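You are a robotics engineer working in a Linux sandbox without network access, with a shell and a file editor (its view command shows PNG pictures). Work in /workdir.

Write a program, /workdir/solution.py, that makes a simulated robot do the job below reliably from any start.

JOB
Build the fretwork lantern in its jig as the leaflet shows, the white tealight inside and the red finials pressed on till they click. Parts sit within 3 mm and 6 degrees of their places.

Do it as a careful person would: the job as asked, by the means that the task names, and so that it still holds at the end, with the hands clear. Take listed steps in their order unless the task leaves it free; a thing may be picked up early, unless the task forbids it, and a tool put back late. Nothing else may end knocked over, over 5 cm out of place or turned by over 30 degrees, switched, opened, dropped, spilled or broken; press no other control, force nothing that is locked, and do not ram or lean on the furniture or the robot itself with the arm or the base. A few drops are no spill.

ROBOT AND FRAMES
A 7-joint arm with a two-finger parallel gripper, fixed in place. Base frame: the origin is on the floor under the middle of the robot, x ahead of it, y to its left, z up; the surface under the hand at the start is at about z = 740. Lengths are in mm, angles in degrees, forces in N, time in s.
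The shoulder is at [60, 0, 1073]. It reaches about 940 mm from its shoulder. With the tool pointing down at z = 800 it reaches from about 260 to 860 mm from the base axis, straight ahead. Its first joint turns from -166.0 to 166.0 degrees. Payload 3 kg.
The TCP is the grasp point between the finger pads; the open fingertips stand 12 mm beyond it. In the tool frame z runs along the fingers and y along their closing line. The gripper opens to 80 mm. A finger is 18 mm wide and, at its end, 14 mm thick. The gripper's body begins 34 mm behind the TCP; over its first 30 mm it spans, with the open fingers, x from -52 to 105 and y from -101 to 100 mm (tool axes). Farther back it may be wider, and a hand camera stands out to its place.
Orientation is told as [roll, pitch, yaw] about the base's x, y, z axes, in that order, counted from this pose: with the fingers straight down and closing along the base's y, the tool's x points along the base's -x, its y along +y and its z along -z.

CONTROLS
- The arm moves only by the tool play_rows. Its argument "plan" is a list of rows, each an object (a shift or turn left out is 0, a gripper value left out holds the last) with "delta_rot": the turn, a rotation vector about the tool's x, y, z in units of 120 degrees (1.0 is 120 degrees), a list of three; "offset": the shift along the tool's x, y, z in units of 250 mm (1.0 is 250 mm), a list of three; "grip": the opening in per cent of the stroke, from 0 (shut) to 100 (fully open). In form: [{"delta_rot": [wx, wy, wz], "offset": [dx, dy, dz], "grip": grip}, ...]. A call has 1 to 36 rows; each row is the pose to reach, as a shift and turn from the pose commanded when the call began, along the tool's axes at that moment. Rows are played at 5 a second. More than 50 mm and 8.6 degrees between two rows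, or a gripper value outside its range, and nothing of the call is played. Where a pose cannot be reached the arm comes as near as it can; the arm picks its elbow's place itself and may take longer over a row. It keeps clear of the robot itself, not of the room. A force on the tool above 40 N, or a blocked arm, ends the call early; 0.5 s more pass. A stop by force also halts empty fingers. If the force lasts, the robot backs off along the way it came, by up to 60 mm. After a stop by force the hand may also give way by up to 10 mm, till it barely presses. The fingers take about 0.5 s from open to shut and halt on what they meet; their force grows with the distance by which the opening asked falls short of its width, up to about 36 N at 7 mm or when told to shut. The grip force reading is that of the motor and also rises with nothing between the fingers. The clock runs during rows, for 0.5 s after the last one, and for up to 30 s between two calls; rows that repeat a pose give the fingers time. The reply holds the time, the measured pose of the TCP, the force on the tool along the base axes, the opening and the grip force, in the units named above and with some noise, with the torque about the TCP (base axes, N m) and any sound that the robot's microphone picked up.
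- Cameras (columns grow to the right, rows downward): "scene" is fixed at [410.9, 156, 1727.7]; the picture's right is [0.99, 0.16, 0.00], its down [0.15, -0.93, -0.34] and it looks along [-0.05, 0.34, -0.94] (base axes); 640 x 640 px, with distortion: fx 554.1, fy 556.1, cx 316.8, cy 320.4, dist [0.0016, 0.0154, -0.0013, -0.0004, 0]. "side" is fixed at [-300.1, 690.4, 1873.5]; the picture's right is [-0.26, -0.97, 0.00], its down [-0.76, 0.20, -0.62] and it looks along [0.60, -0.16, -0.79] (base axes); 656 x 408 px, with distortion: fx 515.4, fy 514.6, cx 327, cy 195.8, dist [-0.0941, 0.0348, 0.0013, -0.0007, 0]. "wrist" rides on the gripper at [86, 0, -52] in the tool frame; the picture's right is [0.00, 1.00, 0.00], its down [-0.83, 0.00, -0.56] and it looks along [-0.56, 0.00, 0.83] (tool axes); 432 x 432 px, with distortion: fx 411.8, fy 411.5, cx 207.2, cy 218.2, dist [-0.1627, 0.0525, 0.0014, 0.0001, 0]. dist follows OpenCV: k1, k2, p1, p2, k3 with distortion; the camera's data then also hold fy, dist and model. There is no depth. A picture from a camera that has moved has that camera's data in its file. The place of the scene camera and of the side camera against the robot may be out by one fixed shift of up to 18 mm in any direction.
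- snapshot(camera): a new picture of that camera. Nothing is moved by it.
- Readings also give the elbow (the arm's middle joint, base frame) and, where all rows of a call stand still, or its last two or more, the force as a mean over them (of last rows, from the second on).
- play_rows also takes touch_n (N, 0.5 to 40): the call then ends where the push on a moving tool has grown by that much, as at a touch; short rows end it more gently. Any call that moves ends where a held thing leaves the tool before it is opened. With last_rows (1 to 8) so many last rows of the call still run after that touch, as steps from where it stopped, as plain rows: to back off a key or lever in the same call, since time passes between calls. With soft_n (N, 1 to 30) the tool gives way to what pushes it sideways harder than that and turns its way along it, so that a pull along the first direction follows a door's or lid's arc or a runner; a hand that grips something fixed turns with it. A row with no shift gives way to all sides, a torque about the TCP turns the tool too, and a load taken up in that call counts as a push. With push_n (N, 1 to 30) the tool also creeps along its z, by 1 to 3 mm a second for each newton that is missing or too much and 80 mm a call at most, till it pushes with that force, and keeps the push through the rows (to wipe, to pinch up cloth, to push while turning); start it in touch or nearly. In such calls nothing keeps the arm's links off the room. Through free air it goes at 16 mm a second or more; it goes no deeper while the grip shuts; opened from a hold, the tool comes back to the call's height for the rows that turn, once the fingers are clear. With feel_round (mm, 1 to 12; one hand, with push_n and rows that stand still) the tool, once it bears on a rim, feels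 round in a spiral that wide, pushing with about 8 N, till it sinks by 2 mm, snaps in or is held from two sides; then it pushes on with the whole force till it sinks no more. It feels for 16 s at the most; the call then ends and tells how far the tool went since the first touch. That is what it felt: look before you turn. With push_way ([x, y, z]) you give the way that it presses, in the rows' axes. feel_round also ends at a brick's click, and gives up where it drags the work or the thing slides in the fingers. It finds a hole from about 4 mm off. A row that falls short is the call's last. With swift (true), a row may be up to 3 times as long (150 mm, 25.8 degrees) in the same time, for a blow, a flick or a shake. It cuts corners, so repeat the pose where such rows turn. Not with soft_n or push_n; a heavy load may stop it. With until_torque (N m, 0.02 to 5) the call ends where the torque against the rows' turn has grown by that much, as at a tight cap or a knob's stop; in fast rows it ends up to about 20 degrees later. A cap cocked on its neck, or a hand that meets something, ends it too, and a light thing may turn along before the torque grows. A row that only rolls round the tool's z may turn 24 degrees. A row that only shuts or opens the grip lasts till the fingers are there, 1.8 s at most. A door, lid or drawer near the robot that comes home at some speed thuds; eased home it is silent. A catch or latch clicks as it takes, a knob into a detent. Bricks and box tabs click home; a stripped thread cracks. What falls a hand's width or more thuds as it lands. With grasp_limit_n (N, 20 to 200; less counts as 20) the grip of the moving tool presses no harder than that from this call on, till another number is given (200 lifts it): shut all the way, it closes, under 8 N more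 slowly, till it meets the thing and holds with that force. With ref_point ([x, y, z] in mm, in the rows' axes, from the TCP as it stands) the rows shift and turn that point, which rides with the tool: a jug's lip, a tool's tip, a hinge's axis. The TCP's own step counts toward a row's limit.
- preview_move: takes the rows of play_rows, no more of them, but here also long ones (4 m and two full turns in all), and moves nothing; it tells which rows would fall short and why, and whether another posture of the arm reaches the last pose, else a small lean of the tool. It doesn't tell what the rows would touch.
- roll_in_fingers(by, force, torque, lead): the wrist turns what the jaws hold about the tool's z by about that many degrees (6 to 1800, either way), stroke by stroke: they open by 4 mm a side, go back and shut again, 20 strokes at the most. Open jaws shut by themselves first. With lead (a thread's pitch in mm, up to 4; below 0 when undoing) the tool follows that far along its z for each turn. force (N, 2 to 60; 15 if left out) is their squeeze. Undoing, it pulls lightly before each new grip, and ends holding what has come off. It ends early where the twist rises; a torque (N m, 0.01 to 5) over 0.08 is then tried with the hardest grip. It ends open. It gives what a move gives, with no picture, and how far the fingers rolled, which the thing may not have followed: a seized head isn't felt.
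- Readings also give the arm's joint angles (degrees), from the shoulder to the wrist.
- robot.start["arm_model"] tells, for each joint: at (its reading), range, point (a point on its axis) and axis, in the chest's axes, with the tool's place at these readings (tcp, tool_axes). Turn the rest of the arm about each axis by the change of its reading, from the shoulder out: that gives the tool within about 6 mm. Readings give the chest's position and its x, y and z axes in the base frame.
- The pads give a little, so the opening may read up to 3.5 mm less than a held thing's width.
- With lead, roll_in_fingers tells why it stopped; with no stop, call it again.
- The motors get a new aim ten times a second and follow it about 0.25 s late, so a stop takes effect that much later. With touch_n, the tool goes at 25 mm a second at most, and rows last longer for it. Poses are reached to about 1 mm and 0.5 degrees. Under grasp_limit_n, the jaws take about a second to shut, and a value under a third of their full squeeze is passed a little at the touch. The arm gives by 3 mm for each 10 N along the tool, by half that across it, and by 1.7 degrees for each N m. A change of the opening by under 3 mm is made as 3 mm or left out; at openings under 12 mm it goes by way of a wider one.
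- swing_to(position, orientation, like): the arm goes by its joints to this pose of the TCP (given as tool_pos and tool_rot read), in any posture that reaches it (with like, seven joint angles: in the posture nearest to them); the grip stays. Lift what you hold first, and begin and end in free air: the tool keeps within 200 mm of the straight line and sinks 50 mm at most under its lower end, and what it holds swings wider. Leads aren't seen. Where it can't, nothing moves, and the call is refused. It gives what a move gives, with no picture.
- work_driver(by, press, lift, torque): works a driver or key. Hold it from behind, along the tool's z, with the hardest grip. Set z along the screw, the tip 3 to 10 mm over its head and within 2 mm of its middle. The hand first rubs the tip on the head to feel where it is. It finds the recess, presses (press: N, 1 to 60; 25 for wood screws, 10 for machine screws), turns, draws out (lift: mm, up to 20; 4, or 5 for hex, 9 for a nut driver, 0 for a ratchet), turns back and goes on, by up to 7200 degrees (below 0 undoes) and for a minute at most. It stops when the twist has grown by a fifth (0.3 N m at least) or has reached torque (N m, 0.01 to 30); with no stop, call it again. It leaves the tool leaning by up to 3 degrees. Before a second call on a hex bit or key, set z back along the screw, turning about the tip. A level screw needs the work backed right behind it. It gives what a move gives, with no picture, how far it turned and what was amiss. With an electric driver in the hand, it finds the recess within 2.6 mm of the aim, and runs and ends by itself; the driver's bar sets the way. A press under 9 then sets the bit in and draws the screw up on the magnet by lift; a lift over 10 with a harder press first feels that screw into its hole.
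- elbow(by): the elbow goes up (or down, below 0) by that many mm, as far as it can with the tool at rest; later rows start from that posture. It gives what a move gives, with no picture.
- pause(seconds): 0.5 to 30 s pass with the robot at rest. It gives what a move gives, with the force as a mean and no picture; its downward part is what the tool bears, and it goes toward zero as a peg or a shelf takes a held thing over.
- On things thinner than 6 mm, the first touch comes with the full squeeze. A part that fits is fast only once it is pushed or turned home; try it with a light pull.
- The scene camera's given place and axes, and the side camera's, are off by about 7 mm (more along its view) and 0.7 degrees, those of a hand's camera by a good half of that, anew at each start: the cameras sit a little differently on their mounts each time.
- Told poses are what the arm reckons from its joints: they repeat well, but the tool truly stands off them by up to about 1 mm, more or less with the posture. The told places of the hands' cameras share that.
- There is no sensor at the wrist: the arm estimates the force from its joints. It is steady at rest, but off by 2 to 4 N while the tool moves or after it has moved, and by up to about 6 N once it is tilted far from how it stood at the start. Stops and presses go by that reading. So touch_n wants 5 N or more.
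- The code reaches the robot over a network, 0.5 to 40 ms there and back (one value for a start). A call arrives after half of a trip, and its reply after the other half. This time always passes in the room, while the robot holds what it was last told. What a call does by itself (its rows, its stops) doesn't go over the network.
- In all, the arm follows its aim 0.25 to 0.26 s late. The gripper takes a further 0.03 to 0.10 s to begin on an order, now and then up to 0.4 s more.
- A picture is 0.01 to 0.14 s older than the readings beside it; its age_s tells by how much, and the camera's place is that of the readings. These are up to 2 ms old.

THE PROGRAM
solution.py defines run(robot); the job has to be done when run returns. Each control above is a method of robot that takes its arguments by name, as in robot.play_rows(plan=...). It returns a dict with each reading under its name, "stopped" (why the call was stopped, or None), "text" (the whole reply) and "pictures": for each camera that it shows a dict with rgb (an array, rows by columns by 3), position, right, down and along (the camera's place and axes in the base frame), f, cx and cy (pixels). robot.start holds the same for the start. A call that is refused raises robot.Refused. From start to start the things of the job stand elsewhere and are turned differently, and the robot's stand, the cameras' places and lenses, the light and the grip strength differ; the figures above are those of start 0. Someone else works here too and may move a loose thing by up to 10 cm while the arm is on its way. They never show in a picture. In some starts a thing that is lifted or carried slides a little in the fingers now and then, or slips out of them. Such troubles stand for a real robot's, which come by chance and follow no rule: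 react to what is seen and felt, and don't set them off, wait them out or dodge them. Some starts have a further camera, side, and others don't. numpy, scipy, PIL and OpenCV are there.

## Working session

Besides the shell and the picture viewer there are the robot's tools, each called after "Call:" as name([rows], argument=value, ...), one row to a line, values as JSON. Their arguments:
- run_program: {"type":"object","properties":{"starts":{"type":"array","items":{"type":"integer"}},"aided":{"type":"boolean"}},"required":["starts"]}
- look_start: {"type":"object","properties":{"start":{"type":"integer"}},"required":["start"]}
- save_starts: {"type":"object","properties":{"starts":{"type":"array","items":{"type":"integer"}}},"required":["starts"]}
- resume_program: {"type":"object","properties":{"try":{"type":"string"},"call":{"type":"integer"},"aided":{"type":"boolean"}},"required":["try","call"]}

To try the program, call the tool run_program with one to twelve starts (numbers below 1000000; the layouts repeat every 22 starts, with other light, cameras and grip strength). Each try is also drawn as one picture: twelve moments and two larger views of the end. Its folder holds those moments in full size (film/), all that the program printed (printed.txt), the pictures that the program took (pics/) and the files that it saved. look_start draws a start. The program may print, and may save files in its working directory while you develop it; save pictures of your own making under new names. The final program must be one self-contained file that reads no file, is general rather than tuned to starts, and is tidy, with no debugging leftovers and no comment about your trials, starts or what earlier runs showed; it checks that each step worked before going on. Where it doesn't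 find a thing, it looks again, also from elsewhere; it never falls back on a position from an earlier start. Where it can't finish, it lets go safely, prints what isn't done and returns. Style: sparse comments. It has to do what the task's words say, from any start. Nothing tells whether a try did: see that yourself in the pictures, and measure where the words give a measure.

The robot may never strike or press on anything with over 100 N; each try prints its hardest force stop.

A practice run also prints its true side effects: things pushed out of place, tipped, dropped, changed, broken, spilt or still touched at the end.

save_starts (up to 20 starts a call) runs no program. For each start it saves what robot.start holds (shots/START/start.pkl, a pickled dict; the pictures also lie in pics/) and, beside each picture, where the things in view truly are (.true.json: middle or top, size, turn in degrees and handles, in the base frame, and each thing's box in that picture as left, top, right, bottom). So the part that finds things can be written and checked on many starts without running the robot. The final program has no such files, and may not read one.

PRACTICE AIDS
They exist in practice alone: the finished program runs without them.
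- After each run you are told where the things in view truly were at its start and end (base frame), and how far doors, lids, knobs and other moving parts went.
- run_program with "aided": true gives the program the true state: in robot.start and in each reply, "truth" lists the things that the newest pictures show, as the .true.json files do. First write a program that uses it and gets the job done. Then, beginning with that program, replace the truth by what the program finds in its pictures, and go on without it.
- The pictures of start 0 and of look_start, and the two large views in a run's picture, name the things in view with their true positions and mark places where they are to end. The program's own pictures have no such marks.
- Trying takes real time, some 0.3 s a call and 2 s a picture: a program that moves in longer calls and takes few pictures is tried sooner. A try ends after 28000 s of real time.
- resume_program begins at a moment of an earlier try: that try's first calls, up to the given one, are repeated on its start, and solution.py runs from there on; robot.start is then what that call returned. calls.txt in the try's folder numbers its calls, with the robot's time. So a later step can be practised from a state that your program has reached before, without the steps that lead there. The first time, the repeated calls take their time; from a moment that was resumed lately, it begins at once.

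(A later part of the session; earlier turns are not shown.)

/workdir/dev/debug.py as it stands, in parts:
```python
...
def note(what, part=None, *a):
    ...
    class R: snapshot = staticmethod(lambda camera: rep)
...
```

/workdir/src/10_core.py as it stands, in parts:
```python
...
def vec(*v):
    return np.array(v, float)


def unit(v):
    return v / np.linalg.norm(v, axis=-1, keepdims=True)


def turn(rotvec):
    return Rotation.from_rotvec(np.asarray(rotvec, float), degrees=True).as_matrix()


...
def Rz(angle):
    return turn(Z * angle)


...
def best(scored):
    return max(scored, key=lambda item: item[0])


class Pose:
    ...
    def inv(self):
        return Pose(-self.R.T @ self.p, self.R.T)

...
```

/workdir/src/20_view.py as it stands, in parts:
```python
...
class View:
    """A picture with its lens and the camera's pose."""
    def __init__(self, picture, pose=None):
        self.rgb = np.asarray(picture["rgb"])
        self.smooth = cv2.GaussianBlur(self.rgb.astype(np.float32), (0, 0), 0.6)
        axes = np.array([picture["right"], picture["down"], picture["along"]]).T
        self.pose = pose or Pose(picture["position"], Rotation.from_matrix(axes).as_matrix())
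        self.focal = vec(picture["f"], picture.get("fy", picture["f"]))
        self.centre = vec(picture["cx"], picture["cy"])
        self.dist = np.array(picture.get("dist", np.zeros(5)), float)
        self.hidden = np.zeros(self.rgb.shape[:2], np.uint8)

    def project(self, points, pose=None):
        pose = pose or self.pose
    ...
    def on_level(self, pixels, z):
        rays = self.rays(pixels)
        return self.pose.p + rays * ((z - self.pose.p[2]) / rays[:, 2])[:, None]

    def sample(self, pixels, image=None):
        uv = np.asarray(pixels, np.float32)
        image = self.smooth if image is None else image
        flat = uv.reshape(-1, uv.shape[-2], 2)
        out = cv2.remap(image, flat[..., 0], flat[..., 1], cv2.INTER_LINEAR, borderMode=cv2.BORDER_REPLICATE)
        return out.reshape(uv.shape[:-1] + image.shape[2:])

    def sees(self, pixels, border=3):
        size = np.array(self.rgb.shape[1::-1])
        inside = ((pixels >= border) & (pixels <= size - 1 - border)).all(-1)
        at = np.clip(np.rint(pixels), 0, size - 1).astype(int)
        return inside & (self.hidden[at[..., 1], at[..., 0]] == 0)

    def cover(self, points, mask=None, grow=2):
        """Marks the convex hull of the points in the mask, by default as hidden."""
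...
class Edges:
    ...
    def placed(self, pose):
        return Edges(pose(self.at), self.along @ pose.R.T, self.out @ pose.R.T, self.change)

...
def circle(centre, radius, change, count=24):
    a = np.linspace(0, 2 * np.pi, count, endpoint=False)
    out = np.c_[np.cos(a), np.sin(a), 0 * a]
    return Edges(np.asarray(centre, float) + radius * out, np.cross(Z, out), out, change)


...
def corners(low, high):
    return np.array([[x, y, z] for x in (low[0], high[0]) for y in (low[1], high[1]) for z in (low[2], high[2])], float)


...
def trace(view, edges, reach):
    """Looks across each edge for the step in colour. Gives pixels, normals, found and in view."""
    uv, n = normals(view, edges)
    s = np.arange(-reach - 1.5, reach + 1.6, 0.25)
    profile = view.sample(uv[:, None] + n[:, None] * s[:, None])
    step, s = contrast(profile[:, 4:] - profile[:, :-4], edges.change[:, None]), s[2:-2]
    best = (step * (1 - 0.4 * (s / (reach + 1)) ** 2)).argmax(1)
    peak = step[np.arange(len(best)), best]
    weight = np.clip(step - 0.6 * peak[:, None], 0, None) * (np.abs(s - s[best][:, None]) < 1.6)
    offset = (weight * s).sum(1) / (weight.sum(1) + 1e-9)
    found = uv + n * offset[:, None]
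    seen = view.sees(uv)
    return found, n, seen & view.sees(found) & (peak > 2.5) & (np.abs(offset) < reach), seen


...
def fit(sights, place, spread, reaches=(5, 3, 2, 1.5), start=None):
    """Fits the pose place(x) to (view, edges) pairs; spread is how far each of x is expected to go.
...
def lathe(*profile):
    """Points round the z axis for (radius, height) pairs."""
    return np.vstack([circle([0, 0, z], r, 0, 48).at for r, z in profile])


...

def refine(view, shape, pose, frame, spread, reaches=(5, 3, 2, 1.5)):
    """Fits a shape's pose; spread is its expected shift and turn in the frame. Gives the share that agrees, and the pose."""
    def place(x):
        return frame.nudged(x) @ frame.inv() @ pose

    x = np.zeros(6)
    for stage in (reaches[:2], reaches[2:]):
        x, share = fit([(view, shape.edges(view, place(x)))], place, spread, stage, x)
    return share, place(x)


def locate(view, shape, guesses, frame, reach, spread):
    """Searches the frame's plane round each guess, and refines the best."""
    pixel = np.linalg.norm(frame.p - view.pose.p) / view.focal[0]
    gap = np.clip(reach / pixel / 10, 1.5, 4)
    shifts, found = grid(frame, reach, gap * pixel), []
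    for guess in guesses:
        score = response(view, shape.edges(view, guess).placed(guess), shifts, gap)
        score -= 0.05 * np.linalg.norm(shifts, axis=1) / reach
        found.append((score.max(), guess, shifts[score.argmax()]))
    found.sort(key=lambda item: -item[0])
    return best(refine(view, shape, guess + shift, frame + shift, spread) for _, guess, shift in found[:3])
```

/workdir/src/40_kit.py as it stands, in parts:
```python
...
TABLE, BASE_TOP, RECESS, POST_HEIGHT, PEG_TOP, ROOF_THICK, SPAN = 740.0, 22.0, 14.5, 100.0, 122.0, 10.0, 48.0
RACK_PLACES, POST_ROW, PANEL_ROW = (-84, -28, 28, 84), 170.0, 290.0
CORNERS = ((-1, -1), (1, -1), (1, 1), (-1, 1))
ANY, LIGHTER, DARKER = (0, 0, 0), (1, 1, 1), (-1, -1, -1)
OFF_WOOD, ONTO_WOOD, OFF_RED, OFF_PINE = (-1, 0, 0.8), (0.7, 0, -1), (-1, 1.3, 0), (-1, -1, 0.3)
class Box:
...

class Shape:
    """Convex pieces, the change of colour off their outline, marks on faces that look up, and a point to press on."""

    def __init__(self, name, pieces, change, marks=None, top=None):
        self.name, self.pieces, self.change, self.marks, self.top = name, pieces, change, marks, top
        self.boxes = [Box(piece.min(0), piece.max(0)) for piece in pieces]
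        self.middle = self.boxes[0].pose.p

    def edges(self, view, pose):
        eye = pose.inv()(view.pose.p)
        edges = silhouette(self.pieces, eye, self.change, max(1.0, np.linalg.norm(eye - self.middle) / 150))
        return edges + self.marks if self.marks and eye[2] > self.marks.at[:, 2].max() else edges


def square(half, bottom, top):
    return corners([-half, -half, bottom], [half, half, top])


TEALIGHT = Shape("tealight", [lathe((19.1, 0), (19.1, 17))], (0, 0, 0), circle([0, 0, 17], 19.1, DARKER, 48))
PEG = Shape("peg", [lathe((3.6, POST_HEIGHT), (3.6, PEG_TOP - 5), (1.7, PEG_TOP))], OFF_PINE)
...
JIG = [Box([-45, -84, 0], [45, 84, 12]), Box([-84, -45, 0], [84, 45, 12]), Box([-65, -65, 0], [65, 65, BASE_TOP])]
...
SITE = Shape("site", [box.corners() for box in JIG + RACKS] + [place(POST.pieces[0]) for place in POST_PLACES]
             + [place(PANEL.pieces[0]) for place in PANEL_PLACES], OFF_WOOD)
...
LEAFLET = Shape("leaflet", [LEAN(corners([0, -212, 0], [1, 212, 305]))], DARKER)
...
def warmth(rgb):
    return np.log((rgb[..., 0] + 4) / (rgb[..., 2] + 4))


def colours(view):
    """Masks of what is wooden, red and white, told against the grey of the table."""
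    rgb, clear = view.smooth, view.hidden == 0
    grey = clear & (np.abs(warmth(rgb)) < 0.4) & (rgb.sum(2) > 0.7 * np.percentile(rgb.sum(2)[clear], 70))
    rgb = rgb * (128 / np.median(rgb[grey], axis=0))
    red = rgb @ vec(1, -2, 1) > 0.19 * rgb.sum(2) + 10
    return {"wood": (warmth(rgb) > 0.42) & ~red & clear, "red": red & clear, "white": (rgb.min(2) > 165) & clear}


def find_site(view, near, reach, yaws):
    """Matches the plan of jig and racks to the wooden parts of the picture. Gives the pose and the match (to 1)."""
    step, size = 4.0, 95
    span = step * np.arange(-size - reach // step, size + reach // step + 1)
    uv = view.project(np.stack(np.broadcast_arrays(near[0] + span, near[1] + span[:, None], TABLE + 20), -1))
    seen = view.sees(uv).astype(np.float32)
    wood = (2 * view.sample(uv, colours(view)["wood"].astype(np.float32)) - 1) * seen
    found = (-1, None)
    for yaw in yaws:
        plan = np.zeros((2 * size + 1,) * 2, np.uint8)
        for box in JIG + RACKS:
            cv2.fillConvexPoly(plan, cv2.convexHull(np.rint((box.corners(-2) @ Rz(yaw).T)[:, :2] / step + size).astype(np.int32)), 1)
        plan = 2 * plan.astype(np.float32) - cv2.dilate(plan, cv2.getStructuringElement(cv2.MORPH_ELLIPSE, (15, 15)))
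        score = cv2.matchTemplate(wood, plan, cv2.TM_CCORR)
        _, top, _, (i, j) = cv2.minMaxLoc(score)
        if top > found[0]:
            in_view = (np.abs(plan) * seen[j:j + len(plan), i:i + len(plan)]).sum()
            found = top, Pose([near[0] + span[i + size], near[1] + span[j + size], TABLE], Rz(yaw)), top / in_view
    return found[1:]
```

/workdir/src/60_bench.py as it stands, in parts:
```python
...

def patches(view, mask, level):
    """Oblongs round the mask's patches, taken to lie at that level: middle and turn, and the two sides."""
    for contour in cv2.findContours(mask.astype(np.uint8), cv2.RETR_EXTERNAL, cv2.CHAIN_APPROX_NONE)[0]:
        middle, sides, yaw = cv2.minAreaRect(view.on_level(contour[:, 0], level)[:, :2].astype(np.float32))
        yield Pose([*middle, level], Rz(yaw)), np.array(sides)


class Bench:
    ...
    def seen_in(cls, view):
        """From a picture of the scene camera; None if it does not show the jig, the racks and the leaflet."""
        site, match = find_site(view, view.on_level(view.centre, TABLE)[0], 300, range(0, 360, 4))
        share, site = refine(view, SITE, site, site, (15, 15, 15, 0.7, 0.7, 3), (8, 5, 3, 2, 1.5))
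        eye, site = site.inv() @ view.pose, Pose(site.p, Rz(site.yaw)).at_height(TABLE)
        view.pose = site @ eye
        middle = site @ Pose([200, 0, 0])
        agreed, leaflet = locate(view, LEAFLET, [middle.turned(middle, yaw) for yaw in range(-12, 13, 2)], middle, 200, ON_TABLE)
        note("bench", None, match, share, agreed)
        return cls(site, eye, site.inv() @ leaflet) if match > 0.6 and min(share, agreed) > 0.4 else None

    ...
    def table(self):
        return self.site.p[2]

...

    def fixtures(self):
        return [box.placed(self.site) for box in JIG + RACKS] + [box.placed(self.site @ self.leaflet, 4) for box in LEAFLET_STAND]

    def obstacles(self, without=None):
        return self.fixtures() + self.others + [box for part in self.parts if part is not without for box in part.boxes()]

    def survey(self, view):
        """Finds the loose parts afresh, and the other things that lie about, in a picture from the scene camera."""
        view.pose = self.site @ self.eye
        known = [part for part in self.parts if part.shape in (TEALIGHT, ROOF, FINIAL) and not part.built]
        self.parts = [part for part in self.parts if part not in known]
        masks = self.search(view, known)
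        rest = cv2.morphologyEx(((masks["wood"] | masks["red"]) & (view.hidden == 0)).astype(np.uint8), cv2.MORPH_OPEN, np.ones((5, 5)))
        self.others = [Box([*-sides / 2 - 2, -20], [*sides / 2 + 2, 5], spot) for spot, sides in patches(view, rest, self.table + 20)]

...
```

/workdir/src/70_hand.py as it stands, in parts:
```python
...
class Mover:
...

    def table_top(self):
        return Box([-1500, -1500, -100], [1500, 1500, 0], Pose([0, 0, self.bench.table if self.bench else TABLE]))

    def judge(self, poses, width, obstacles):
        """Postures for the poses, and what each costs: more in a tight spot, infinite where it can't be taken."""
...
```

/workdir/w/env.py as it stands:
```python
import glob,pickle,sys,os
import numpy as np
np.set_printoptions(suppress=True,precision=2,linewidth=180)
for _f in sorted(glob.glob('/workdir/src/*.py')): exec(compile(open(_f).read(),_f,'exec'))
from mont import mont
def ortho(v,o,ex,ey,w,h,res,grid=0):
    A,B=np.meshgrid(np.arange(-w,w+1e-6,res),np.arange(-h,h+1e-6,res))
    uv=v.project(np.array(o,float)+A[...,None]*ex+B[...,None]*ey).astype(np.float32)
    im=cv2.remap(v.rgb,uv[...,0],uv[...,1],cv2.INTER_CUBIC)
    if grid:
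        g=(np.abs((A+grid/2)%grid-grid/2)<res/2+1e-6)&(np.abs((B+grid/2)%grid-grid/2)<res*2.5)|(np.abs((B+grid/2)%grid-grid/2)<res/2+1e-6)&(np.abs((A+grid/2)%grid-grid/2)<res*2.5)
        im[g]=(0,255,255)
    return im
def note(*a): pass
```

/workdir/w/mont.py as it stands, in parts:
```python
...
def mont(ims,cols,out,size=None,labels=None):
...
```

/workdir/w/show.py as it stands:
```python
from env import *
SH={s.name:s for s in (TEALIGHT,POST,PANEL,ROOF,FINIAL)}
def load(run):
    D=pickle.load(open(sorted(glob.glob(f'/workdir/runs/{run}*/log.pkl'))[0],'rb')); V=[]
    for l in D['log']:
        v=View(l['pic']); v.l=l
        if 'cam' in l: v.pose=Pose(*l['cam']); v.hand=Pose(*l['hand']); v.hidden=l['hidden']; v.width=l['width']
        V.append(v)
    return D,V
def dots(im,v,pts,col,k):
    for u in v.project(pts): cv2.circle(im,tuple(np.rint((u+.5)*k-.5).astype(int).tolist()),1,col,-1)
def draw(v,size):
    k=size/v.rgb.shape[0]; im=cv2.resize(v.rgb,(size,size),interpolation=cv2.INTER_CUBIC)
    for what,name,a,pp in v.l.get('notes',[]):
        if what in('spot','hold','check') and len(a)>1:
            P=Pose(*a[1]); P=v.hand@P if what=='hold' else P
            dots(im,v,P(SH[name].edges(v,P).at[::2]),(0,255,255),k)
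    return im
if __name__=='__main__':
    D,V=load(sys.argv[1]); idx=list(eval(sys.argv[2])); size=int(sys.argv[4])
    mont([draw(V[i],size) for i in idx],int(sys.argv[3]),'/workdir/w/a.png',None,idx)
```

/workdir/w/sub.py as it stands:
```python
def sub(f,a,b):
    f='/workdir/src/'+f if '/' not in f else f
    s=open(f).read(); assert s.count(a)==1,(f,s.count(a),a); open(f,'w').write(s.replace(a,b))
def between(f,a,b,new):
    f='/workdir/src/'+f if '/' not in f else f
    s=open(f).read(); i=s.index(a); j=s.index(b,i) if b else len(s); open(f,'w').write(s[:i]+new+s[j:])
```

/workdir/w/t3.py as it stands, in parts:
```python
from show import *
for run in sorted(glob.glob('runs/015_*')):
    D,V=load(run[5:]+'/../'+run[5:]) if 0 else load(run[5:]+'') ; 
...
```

```bash
cd /workdir && cat > w/t2.py <<'EOF'
from show import *
ims=[];lab=[]
for s in (1,3,5,12,16,18,21):
    D,V=load(f'017_start{s}/'[:-1]) if 0 else (None,None)
    D=pickle.load(open(f'runs/017_start{s}/log.pkl','rb')); S=Pose(*D['site'])
    drops=[l.split() for l in open(f'runs/017_start{s}/notes.txt') if l.startswith('DROP')]
    for l,d in zip([l for l in D['log'] if l.get('fell')],drops):
        v=View(l['pic']); ims.append(ortho(v,S([20,150,20]),-S.R[:,1],-S.R[:,0],280,200,2.0)); lab.append(f"{s} {d[2]}")
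mont(ims,4,'w/a.png',None,lab)
EOF
python3 w/t2.py; grep -h -A0 "DROP\|>>" runs/017_start{1,18,5}/notes.txt | cut -c1-150
```

```text
DROP post 0.21 at [ 82.19 170.7  156.11]
--
DROP post 0.36 at [ 16.16  99.87 161.68]
--
DROP post 0.82 at [-49.24  57.86 167.64]
 154.6    >> None {} thud, thud z 907.2 F [ 0.5 -0.1  0.5] w 0.0
--
DROP post 0.12 at [ 83.88 170.83 156.13]
--
DROP post 0.33 at [ 18.83 120.36 160.92]
--
 130.6    >> the held thing left the tool; the commanded pose is now the measured one {} thud z 939.0 F [ 0.2 -3.5 -1. ] w 0.0
--
 131.7    >> None {} thud, thud z 941.1 F [-0.6  0.   0. ] w 10.0
--
DROP post 0.93 at [-49.09  47.77 168.43]
--
DROP post 0.1 at [ 84.24 169.73 157.63]
--
DROP post 0.29 at [ 22.53 135.77 157.98]
--
DROP post 0.59 at [ 28.38  90.08 164.98]
--
DROP post 0.82 at [-48.44  47.74 168.56]
```

View /workdir/w/a.png

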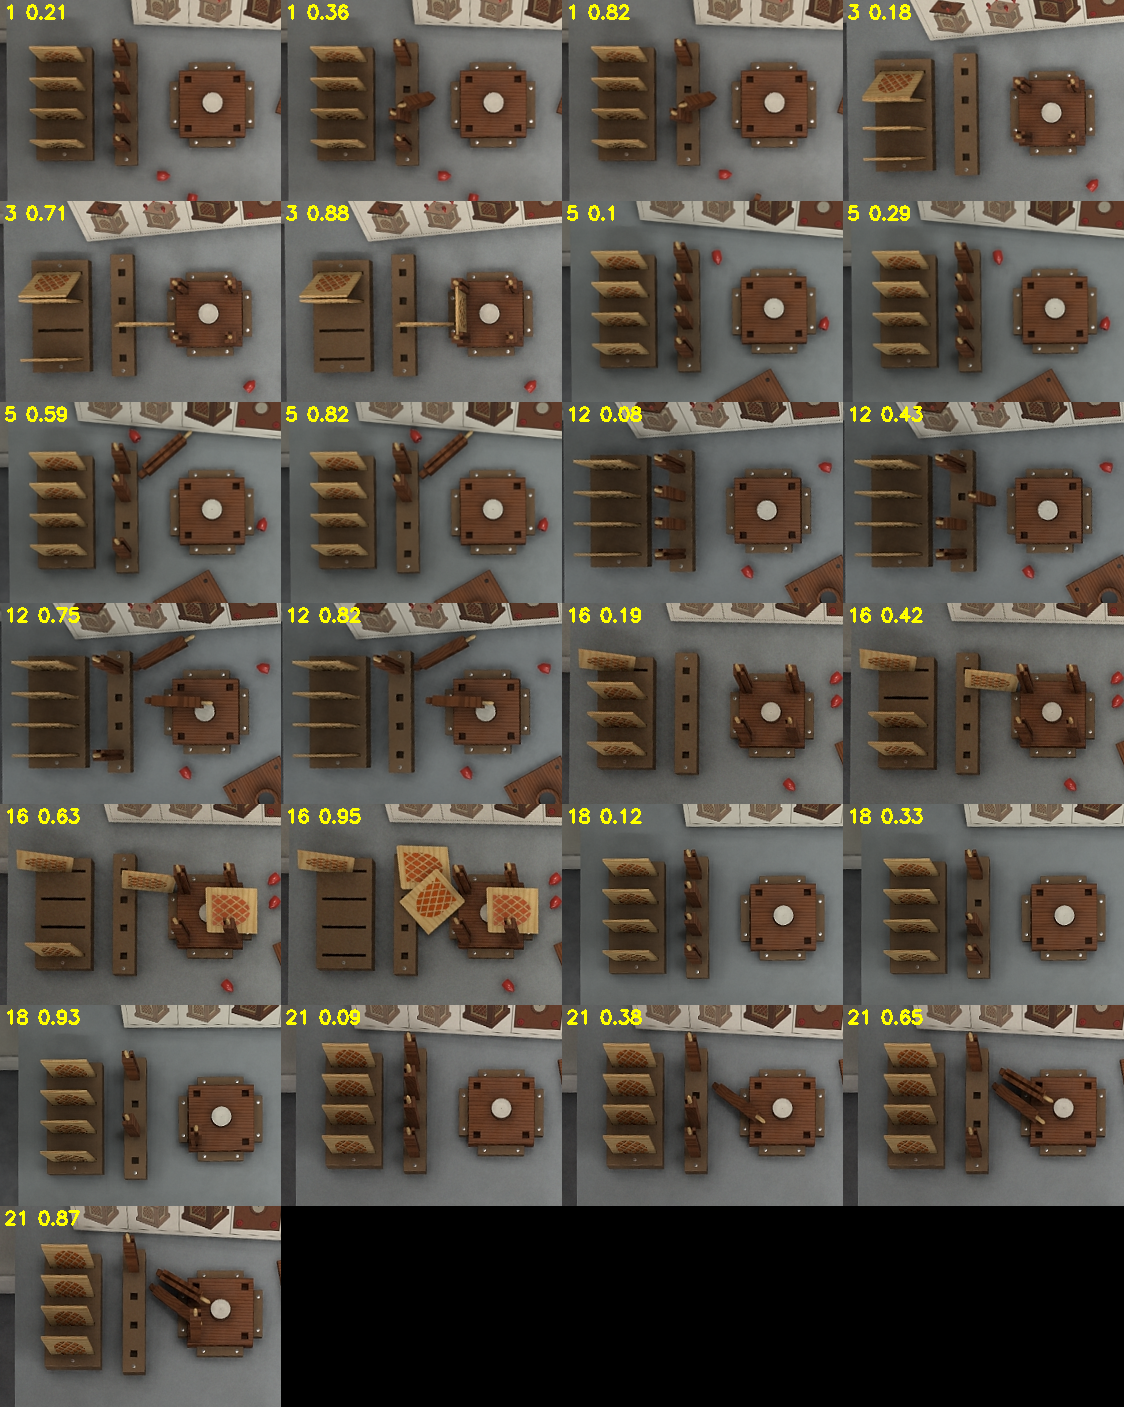

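```bash
cd /workdir && cat > w/t2.py <<'EOF'
from show import *
import matplotlib
EOF
python3 w/t2.py 2>&1 | tail -1; cat > w/t2.py <<'EOF'
from show import *
rows=[]; can=np.full((520,1040,3),255,np.uint8)
for run in sorted(glob.glob('runs/015_*'))+sorted(glob.glob('runs/016_*')):
    D=pickle.load(open(run+'/log.pkl','rb')); S=Pose(*D['site']); L=D['log']
    for k,l in enumerate(L[:12]):
        if l.get('scene'): continue
        v=View(l['pic']); v.pose=Pose(*l['cam']); v.hidden=l['hidden']
        rgb, clear = v.smooth, v.hidden == 0
        grey = clear & (np.abs(warmth(rgb)) < 0.4) & (rgb.sum(2) > 0.7 * np.percentile(rgb.sum(2)[clear], 70))
        g=np.median(rgb[grey],0); rng=np.random.default_rng(k)
        sets={(200,0,0):np.c_[rng.uniform(22,40,30)*rng.choice([-1,1],30),rng.uniform(-35,35,30),np.full(30,22)],
              (0,160,0):np.c_[rng.uniform(-105,105,30),rng.uniform(150,156,30),np.full(30,22)],
              (0,200,200):np.c_[rng.uniform(-25,25,30),rng.uniform(-82,-72,30),np.full(30,12)],
              (255,150,0):np.array([[x,170,132] for x in RACK_PLACES]*2),
              (150,0,200):np.array([[x,160,z] for x in RACK_PLACES for z in (40,70,100)]),
              (0,0,255):np.array([[x,290+y,101] for x in RACK_PLACES for y in (-30,0,30)])}
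        for col,P in sets.items():
            uv=v.project(S(P)); uv=uv[v.sees(uv)]
            if not len(uv): continue
            c=np.log((v.sample(uv[None])[0]*128/g)+4)
            for r,gg,b in c:
                cv2.circle(can,(int((r-gg)*400+60),int(460-(gg-b)*400)),1,col,-1); cv2.circle(can,(int((r-gg)*400+580),int(500-(gg-2.3)*150)),1,col,-1)
for t in np.arange(0,1.1,.2):
    cv2.putText(can,f'{t:.1f}',(int(t*400+50),515),0,.4,(0,0,0)); cv2.putText(can,f'{t:.1f}',(2,int(464-t*400)),0,.4,(0,0,0)); cv2.putText(can,f'{t:.1f}',(int(t*400+570),515),0,.4,(0,0,0))
for t in (20,40,80,128,200): cv2.putText(can,str(t),(530,int(504-(np.log(t+4)-2.3)*150)),0,.4,(0,0,0))
cv2.imwrite('w/a.png',can[:,:,::-1])
EOF
python3 w/t2.py
```

```text
ModuleNotFoundError: No module named 'matplotlib'
```

View /workdir/w/a.png

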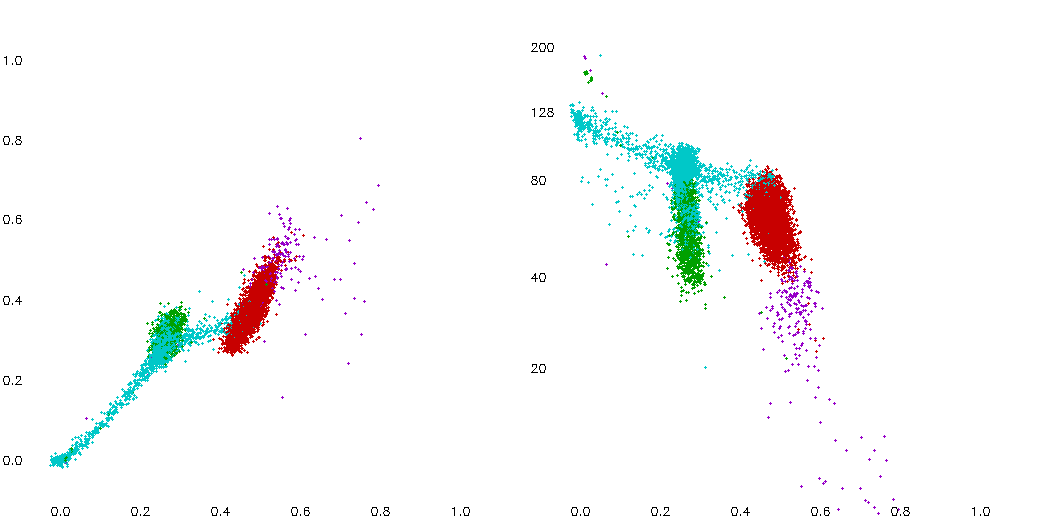

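```bash
cd /workdir && cat > w/t2.py <<'EOF'
from show import *
ims=[]; st={}
for run in ('015_start13','015_start2','015_start7','015_start16','015_start10','015_start17'):
    D,V=load(run); S=Pose(*D['site'])
    idx=[i for i,v in enumerate(V) if any(n[0]=='spot' and n[1]=='panel' for n in v.l.get('notes',[]))][:1]+[i for i,v in enumerate(V) if any(n[0]=='grooves' for n in v.l.get('notes',[]))][1:2]
    for i in idx:
        v=V[i]; rgb, clear = v.smooth, v.hidden == 0
        grey = clear & (np.abs(warmth(rgb)) < 0.4) & (rgb.sum(2) > 0.7 * np.percentile(rgb.sum(2)[clear], 70))
        n=rgb*128/np.median(rgb[grey],0); c=np.log(n+4); a=c[...,0]-c[...,1]; b=c[...,1]-c[...,2]
        im=np.zeros_like(v.rgb)+60
        im[(a>0.12)&(b>0.15)]=(0,130,0)
        im[(a>0.38)]=(120,60,0)
        im[(a>0.1)&(a<0.38)&(b>1.5*a)&(b>0.3)]=(255,230,80)
        im[(a>0.66)&(n[...,0]>50)]=(255,0,0)
        if run in ('015_start13','015_start2','015_start7'): ims+=[v.rgb,im]
        for name,P in (('top',[[x,290+y,104] for x in RACK_PLACES for y in (-30,0,30)]),('peg',[[x,170,132] for x in RACK_PLACES])):
            uv=v.project(S(P)); uv=uv[v.sees(uv)]
            if len(uv): st.setdefault(name,[]).append(v.sample(uv[None],np.dstack([a,b,n[...,1]]).astype(np.float32))[0])
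for k in st: print(k,np.percentile(np.vstack(st[k]),[10,50,90],axis=0))
mont(ims,4,'w/a.png',300)
EOF
python3 w/t2.py
```

```text
top [[  0.3    0.43 115.31]
 [  0.36   0.51 136.46]
 [  0.46   0.62 160.74]]
peg [[  0.22   0.44 104.66]
 [  0.24   0.47 126.99]
 [  0.28   0.51 151.32]]
```

View /workdir/w/a.png

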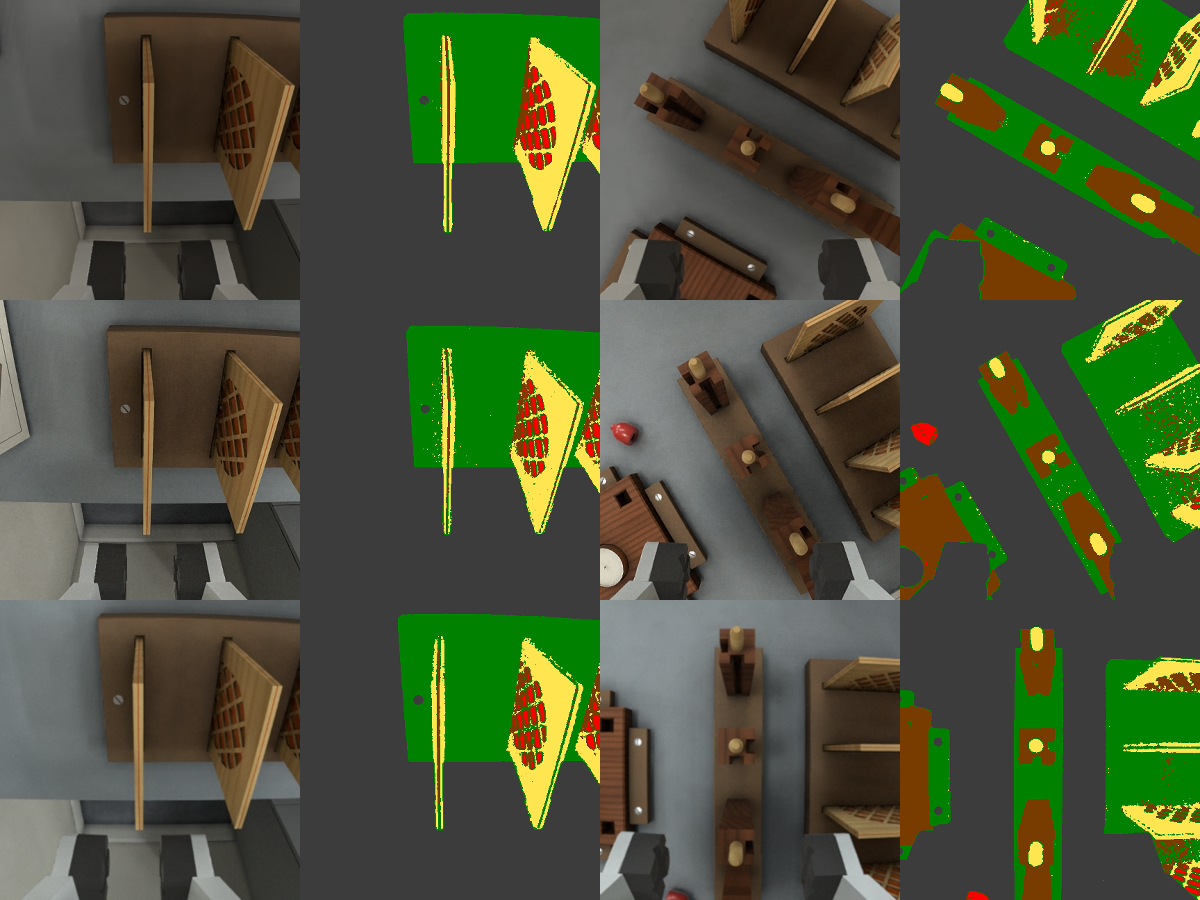

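```bash
cd /workdir && cat > w/t2.py <<'EOF'
from show import *
D,V=load('015_start2'); S=Pose(*D['site']); ims=[]
cand=[]
for i,v in enumerate(V[:60]):
    if v.l.get('scene'): continue
    for x in RACK_PLACES[:2]:
        P=S@Pose([x,290,4],Rz(90)); c=P([[0,0,50],[-40,0,95],[40,0,95],[-40,0,22],[40,0,22]]); uv=v.project(c); d=v.pose.p-c[0]
        if v.sees(uv).all(): cand.append((abs(unit(d)@P.R[:,1])/np.linalg.norm(d),i,x,np.sign(d@P.R[:,1])))
cand.sort(reverse=True); print(cand[:4])
for _,i,x,sg in cand[:2]:
    P=S@Pose([x,290,4],Rz(90)); ims.append(cv2.resize(ortho(V[i],P([0,2*sg,50]),P.R[:,0],-Z,50,50,.25,10),(400,400)))
i=[i for i,v in enumerate(V) if any(n[0]=='spot' and n[1]=='tealight' for n in v.l.get('notes',[]))][0]
ims.append(cv2.resize(V[i].rgb,(400,400)))
mont(ims,3,'w/a.png')
EOF
python3 w/t2.py
```

```text
[(np.float64(0.0015935856230517979), 55, -28, np.float64(-1.0)), (np.float64(5.300540677628074e-05), 37, -28, np.float64(-1.0))]
```

View /workdir/w/a.png

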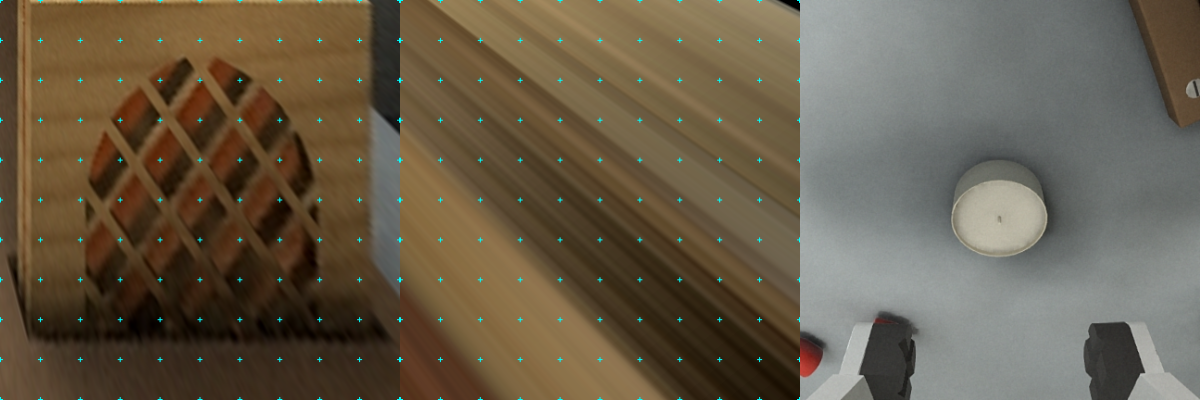

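```bash
cd /workdir && cp -r src src_v2 && cd w && python3 - <<'EOF'
from sub import *
# ---- view
sub('20_view.py','''        self.hidden = np.zeros(self.rgb.shape[:2], np.uint8)
''','''        self.hidden = np.zeros(self.rgb.shape[:2], np.uint8)
        self.depth = np.full(self.hidden.shape, np.inf)
''')
sub('20_view.py','''    def sees(self, pixels, border=3):
        size = np.array(self.rgb.shape[1::-1])
        inside = ((pixels >= border) & (pixels <= size - 1 - border)).all(-1)
        at = np.clip(np.rint(pixels), 0, size - 1).astype(int)
        return inside & (self.hidden[at[..., 1], at[..., 0]] == 0)
''','''    def nearest(self, pixels, image):
        at = np.clip(np.rint(pixels), 0, np.array(image.shape[1::-1]) - 1).astype(int)
        return image[at[..., 1], at[..., 0]]

    def sees(self, pixels, border=3):
        inside = ((pixels >= border) & (pixels < np.array(self.rgb.shape[1::-1]) - border)).all(-1)
        return inside & (self.nearest(pixels, self.hidden) == 0)

    def block(self, boxes):
        """Notes for each pixel how far ahead the nearest of the boxes is."""
        rays = self.rays(np.indices(self.depth.shape)[::-1].reshape(2, -1).T)
        for box in boxes:
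            ends = (np.outer((-1, 1), box.half) - box.pose.inv()(self.pose.p))[..., None] / (rays @ box.pose.R).T
            enter, leave = ends.min(0).max(0), ends.max(0).min(0)
            self.depth = np.minimum(self.depth, np.where((enter > 0) & (enter < leave), enter, np.inf).reshape(self.depth.shape))

    def unblocked(self, points, pixels):
        return (points - self.pose.p) @ self.pose.R[:, 2] < self.nearest(pixels, self.depth) + 5
''')
sub('20_view.py',"    seen = view.sees(uv)\n    return found","    seen = view.sees(uv) & view.unblocked(edges.at, uv)\n    return found")
sub('20_view.py',"def refine(view, shape","def refine(views, shape")
sub('20_view.py',"fit([(view, shape.edges(view, place(x)))], place","fit([(view, shape.edges(view, place(x))) for view in views], place")
sub('20_view.py',"best(refine(view, shape","best(refine([view], shape")
sub('60_bench.py',"refine(view, SITE","refine([view], SITE")
# ---- kit
between('40_kit.py','class Shape:','    def edges(','''class Shape:
    """Convex pieces, the change of colour off their outline, marks on faces that look up, a point to press on,
    and by colour some points that show it."""

    def __init__(self, name, pieces, change, marks=None, top=None, **dabs):
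        self.name, self.pieces, self.change, self.marks, self.top, self.dabs = name, pieces, change, marks, top, dabs
        self.boxes = [Box(piece.min(0), piece.max(0)) for piece in pieces]
        self.middle = self.boxes[0].pose.p

''')
between('40_kit.py','TEALIGHT = Shape','JIG = [','''def rings(count, *profile):
    return np.vstack([circle([0, 0, z], r, 0, count).at for r, z in profile])


def mirrored(*points):
    return np.array([(side * x, 0, z) for x, z in points for side in (1, -1)], float)


TEALIGHT = Shape("tealight", [lathe((19.1, 0), (19.1, 17))], ANY, circle([0, 0, 17], 19.1, DARKER, 48), white=rings(8, (16, 16), (8, 16)))
PEG = Shape("peg", [lathe((3.6, POST_HEIGHT), (3.6, PEG_TOP - 5), (1.7, PEG_TOP))], OFF_PINE)
POST = Shape("post", [square(10, 0, POST_HEIGHT), np.vstack([square(6, -15, 0), square(4.3, -17, -15)]), *PEG.pieces], ANY, top=PEG_TOP * Z,
             dark=np.vstack([square(3, -14, -7), *(square(8, z, z + 19) for z in (2, 40, 79))]), pine=np.outer((105, 110, 115, 119), Z))
PANEL = Shape("panel", [np.vstack([corners([-42.5, -2, 3], [42.5, 2, 99.5]), corners([-39.5, -2, 0], [39.5, 2, 3])])], OFF_PINE, top=99.5 * Z,
              pine=mirrored((12, 4), (38, 5), (39, 28), (39, 50), (39, 72), (39, 96), (12, 96), (24, 81), (28, 75)),
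              dark=mirrored((4, 78), (18, 58), (23, 42), (23, 20), (8, 20), (8, 50)))
ROOF = Shape("roof", [np.vstack([square(65, 0, ROOF_THICK - 1.5), square(63.5, 0, ROOF_THICK)]), lathe((23.3, ROOF_THICK), (23.3, 28.5), (22, 30))],
             OFF_WOOD, sum(circle([i * SPAN, j * SPAN, 9.6], 4, (1, 0, 0), 16) for i, j in CORNERS), (-14, -14, 30),
             dark=np.vstack([square(62, 2, 8), rings(4, (62, 5), (21, 28)), rings(8, (45, 5))]))
FINIAL = Shape("finial", [lathe((9.7, 0), (9.8, 13), (8.3, 17.6), (3.4, 22)), lathe((3.4, 22), (2.6, 25))], OFF_RED, top=25 * Z,
               red=rings(6, (8.5, 1), (8.5, 13), (1.5, 23)))
KIT = {TEALIGHT: 1, POST: 4, PANEL: 4, ROOF: 1, FINIAL: 4}

''')
between('40_kit.py','def colours(view)','def find_site','''def colours(view):
    """Masks of what is wooden, dark wood, pine, red and white, told against the grey of the table."""
    rgb, clear = view.smooth, view.hidden == 0
    grey = clear & (np.abs(warmth(rgb)) < 0.4) & (rgb.sum(2) > 0.7 * np.percentile(rgb.sum(2)[clear], 70))
    rgb = rgb * (128 / np.median(rgb[grey], axis=0))
    ruddy, yellow = -np.diff(np.log(rgb + 4)).transpose(2, 0, 1)
    red = rgb @ vec(1, -2, 1) > 0.19 * rgb.sum(2) + 10
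    pine = (yellow > np.maximum(0.3, 1.4 * ruddy)) & (ruddy < 0.42)
    masks = {"wood": (warmth(rgb) > 0.42) & ~red, "dark": (ruddy > 0.38) & ~pine & ~red, "pine": pine, "red": red, "white": rgb.min(2) > 165}
    return {colour: mask & clear for colour, mask in masks.items()}


''')
sub('60_bench.py',"def patches(view",'''def support(views, shape, p, R):
    """For each pose, how well the views' evidence bears out the shape's colours."""
    total = 0
    for colour, dabs in shape.dabs.items():
        points = p[:, None] + dabs @ R.transpose(0, 2, 1)
        for view in views:
            uv = view.project(points)
            total += (view.nearest(uv, view.evidence[colour]) * view.sees(uv) * view.unblocked(points, uv)).sum(1) / np.sqrt(len(dabs))
    return total


def hunches(views, shape, table, rng, count=8000):
    """Random poses that put a point of the shape on the ray of a pixel of its colour that nothing known accounts for."""
    p, R = [np.zeros((0, 3))], [np.zeros((0, 3, 3))]
    for view in views:
        for colour, dabs in shape.dabs.items():
            pixels = np.argwhere(view.evidence[colour] > 0.8)[:, ::-1]
            if len(pixels):
                R.append(Rotation.from_quat(rng.normal(size=(count, 4))).as_matrix())
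                points = view.on_level(rng.choice(pixels, count), table + 170 * rng.random(count) ** 2)
                p.append(points - (R[-1] @ rng.choice(dabs, count)[..., None])[..., 0])
    return np.vstack(p), np.vstack(R)


def track_down(views, shape, table):
    """The pose, of any kind, in which the views show a part that the bench does not know; first the share of its edges that agree."""
    rng = np.random.default_rng(len(views))
    p, R = hunches(views, shape, table, rng)
    score = support(views, shape, p, R)
    for scale in np.geomspace(1, 0.05, 24):
        keep = np.argsort(-score)[:int(300 * scale)]
        p, R, score = p[keep], R[keep], score[keep]
        for _ in range(12 if len(p) else 0):
            flip = 90 * np.eye(3)[rng.integers(3, size=len(p))] * rng.choice([0, 0, 0, 0, 0, 1, -1, 2], (len(p), 1))
            size = scale * rng.random((len(p), 1))
            new_R = R @ turn(flip) @ turn(20 * size * rng.normal(size=p.shape))
            new_p = p + (R - new_R) @ shape.middle + 14 * size * rng.normal(size=p.shape)
            new_score = support(views, shape, new_p, new_R)
            up = new_score > score
            p[up], R[up], score[up] = new_p[up], new_R[up], new_score[up]
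    close = [view for view in views if view.hand]
    starts = [Pose(p[i], R[i] @ Rz(roll)) for i in np.argsort(-score)[:3] if score[i] > 0 for roll in ((0, 30, 60) if shape is POST else [0])]
    fits = [refine(close, shape, pose, Pose(pose(shape.middle)), (5, 5, 5, 6, 6, 6), (6, 4, 2.5, 1.5)) for pose in starts]
    note("tracked", None, np.sort(-score)[:3], [round(share, 2) for share, _ in fits])
    return best(fits + [(0, None)])


def patches(view''')
sub('20_view.py',"        self.depth = np.full","        self.hand, self.evidence = None, {}\n        self.depth = np.full")
sub('60_bench.py',"    def survey(self, view):",'''    def weigh(self, view, shape):
        """Notes in the view, for each colour of the shape, where it is news (1), accounted for (0) or absent (-1)."""
        view.block(self.obstacles() + [self.table_top()])
        masks = colours(view)
        for colour in shape.dabs:
            boxes = self.others + [LEAFLET.boxes[0].placed(self.site @ self.leaflet, 4)] + [JIG[2].placed(self.site)] * (colour == "dark")
            known = np.zeros_like(view.hidden)
            for box in boxes + [box for part in self.parts if colour in part.shape.dabs for box in part.boxes()]:
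                view.cover(box.corners(), known)
            seen = np.clip(2.5 * cv2.GaussianBlur(masks[colour].astype(np.float32), (0, 0), 1.5) - 0.3, 0, 1)
            view.evidence[colour] = seen * (known == 0) + seen - 1
        return view

    def survey(self, view):''')
sub('60_bench.py',"    def fixtures(self):",'''    def table_top(self):
        return Box([-1500, -1500, -100], [1500, 1500, 0], Pose([0, 0, self.table]))

    def fixtures(self):''')
EOF
cd .. && grep -n "table_top" src/*.py | cut -c1-170
```

```text
src/60_bench.py:113:    def table_top(self):
src/60_bench.py:124:        view.block(self.obstacles() + [self.table_top()])
src/70_hand.py:14:    def table_top(self):
src/70_hand.py:21:        body = clearance(carried(BODY, p, R), obstacles + [self.table_top()])
src/70_hand.py:26:            wrist = clearance(links(self.arm.chain, q[free]), obstacles + [self.table_top()])
src/70_hand.py:41:        obstacles = [self.table_top()] + (self.bench.obstacles(self.held) if self.bench else [])
```

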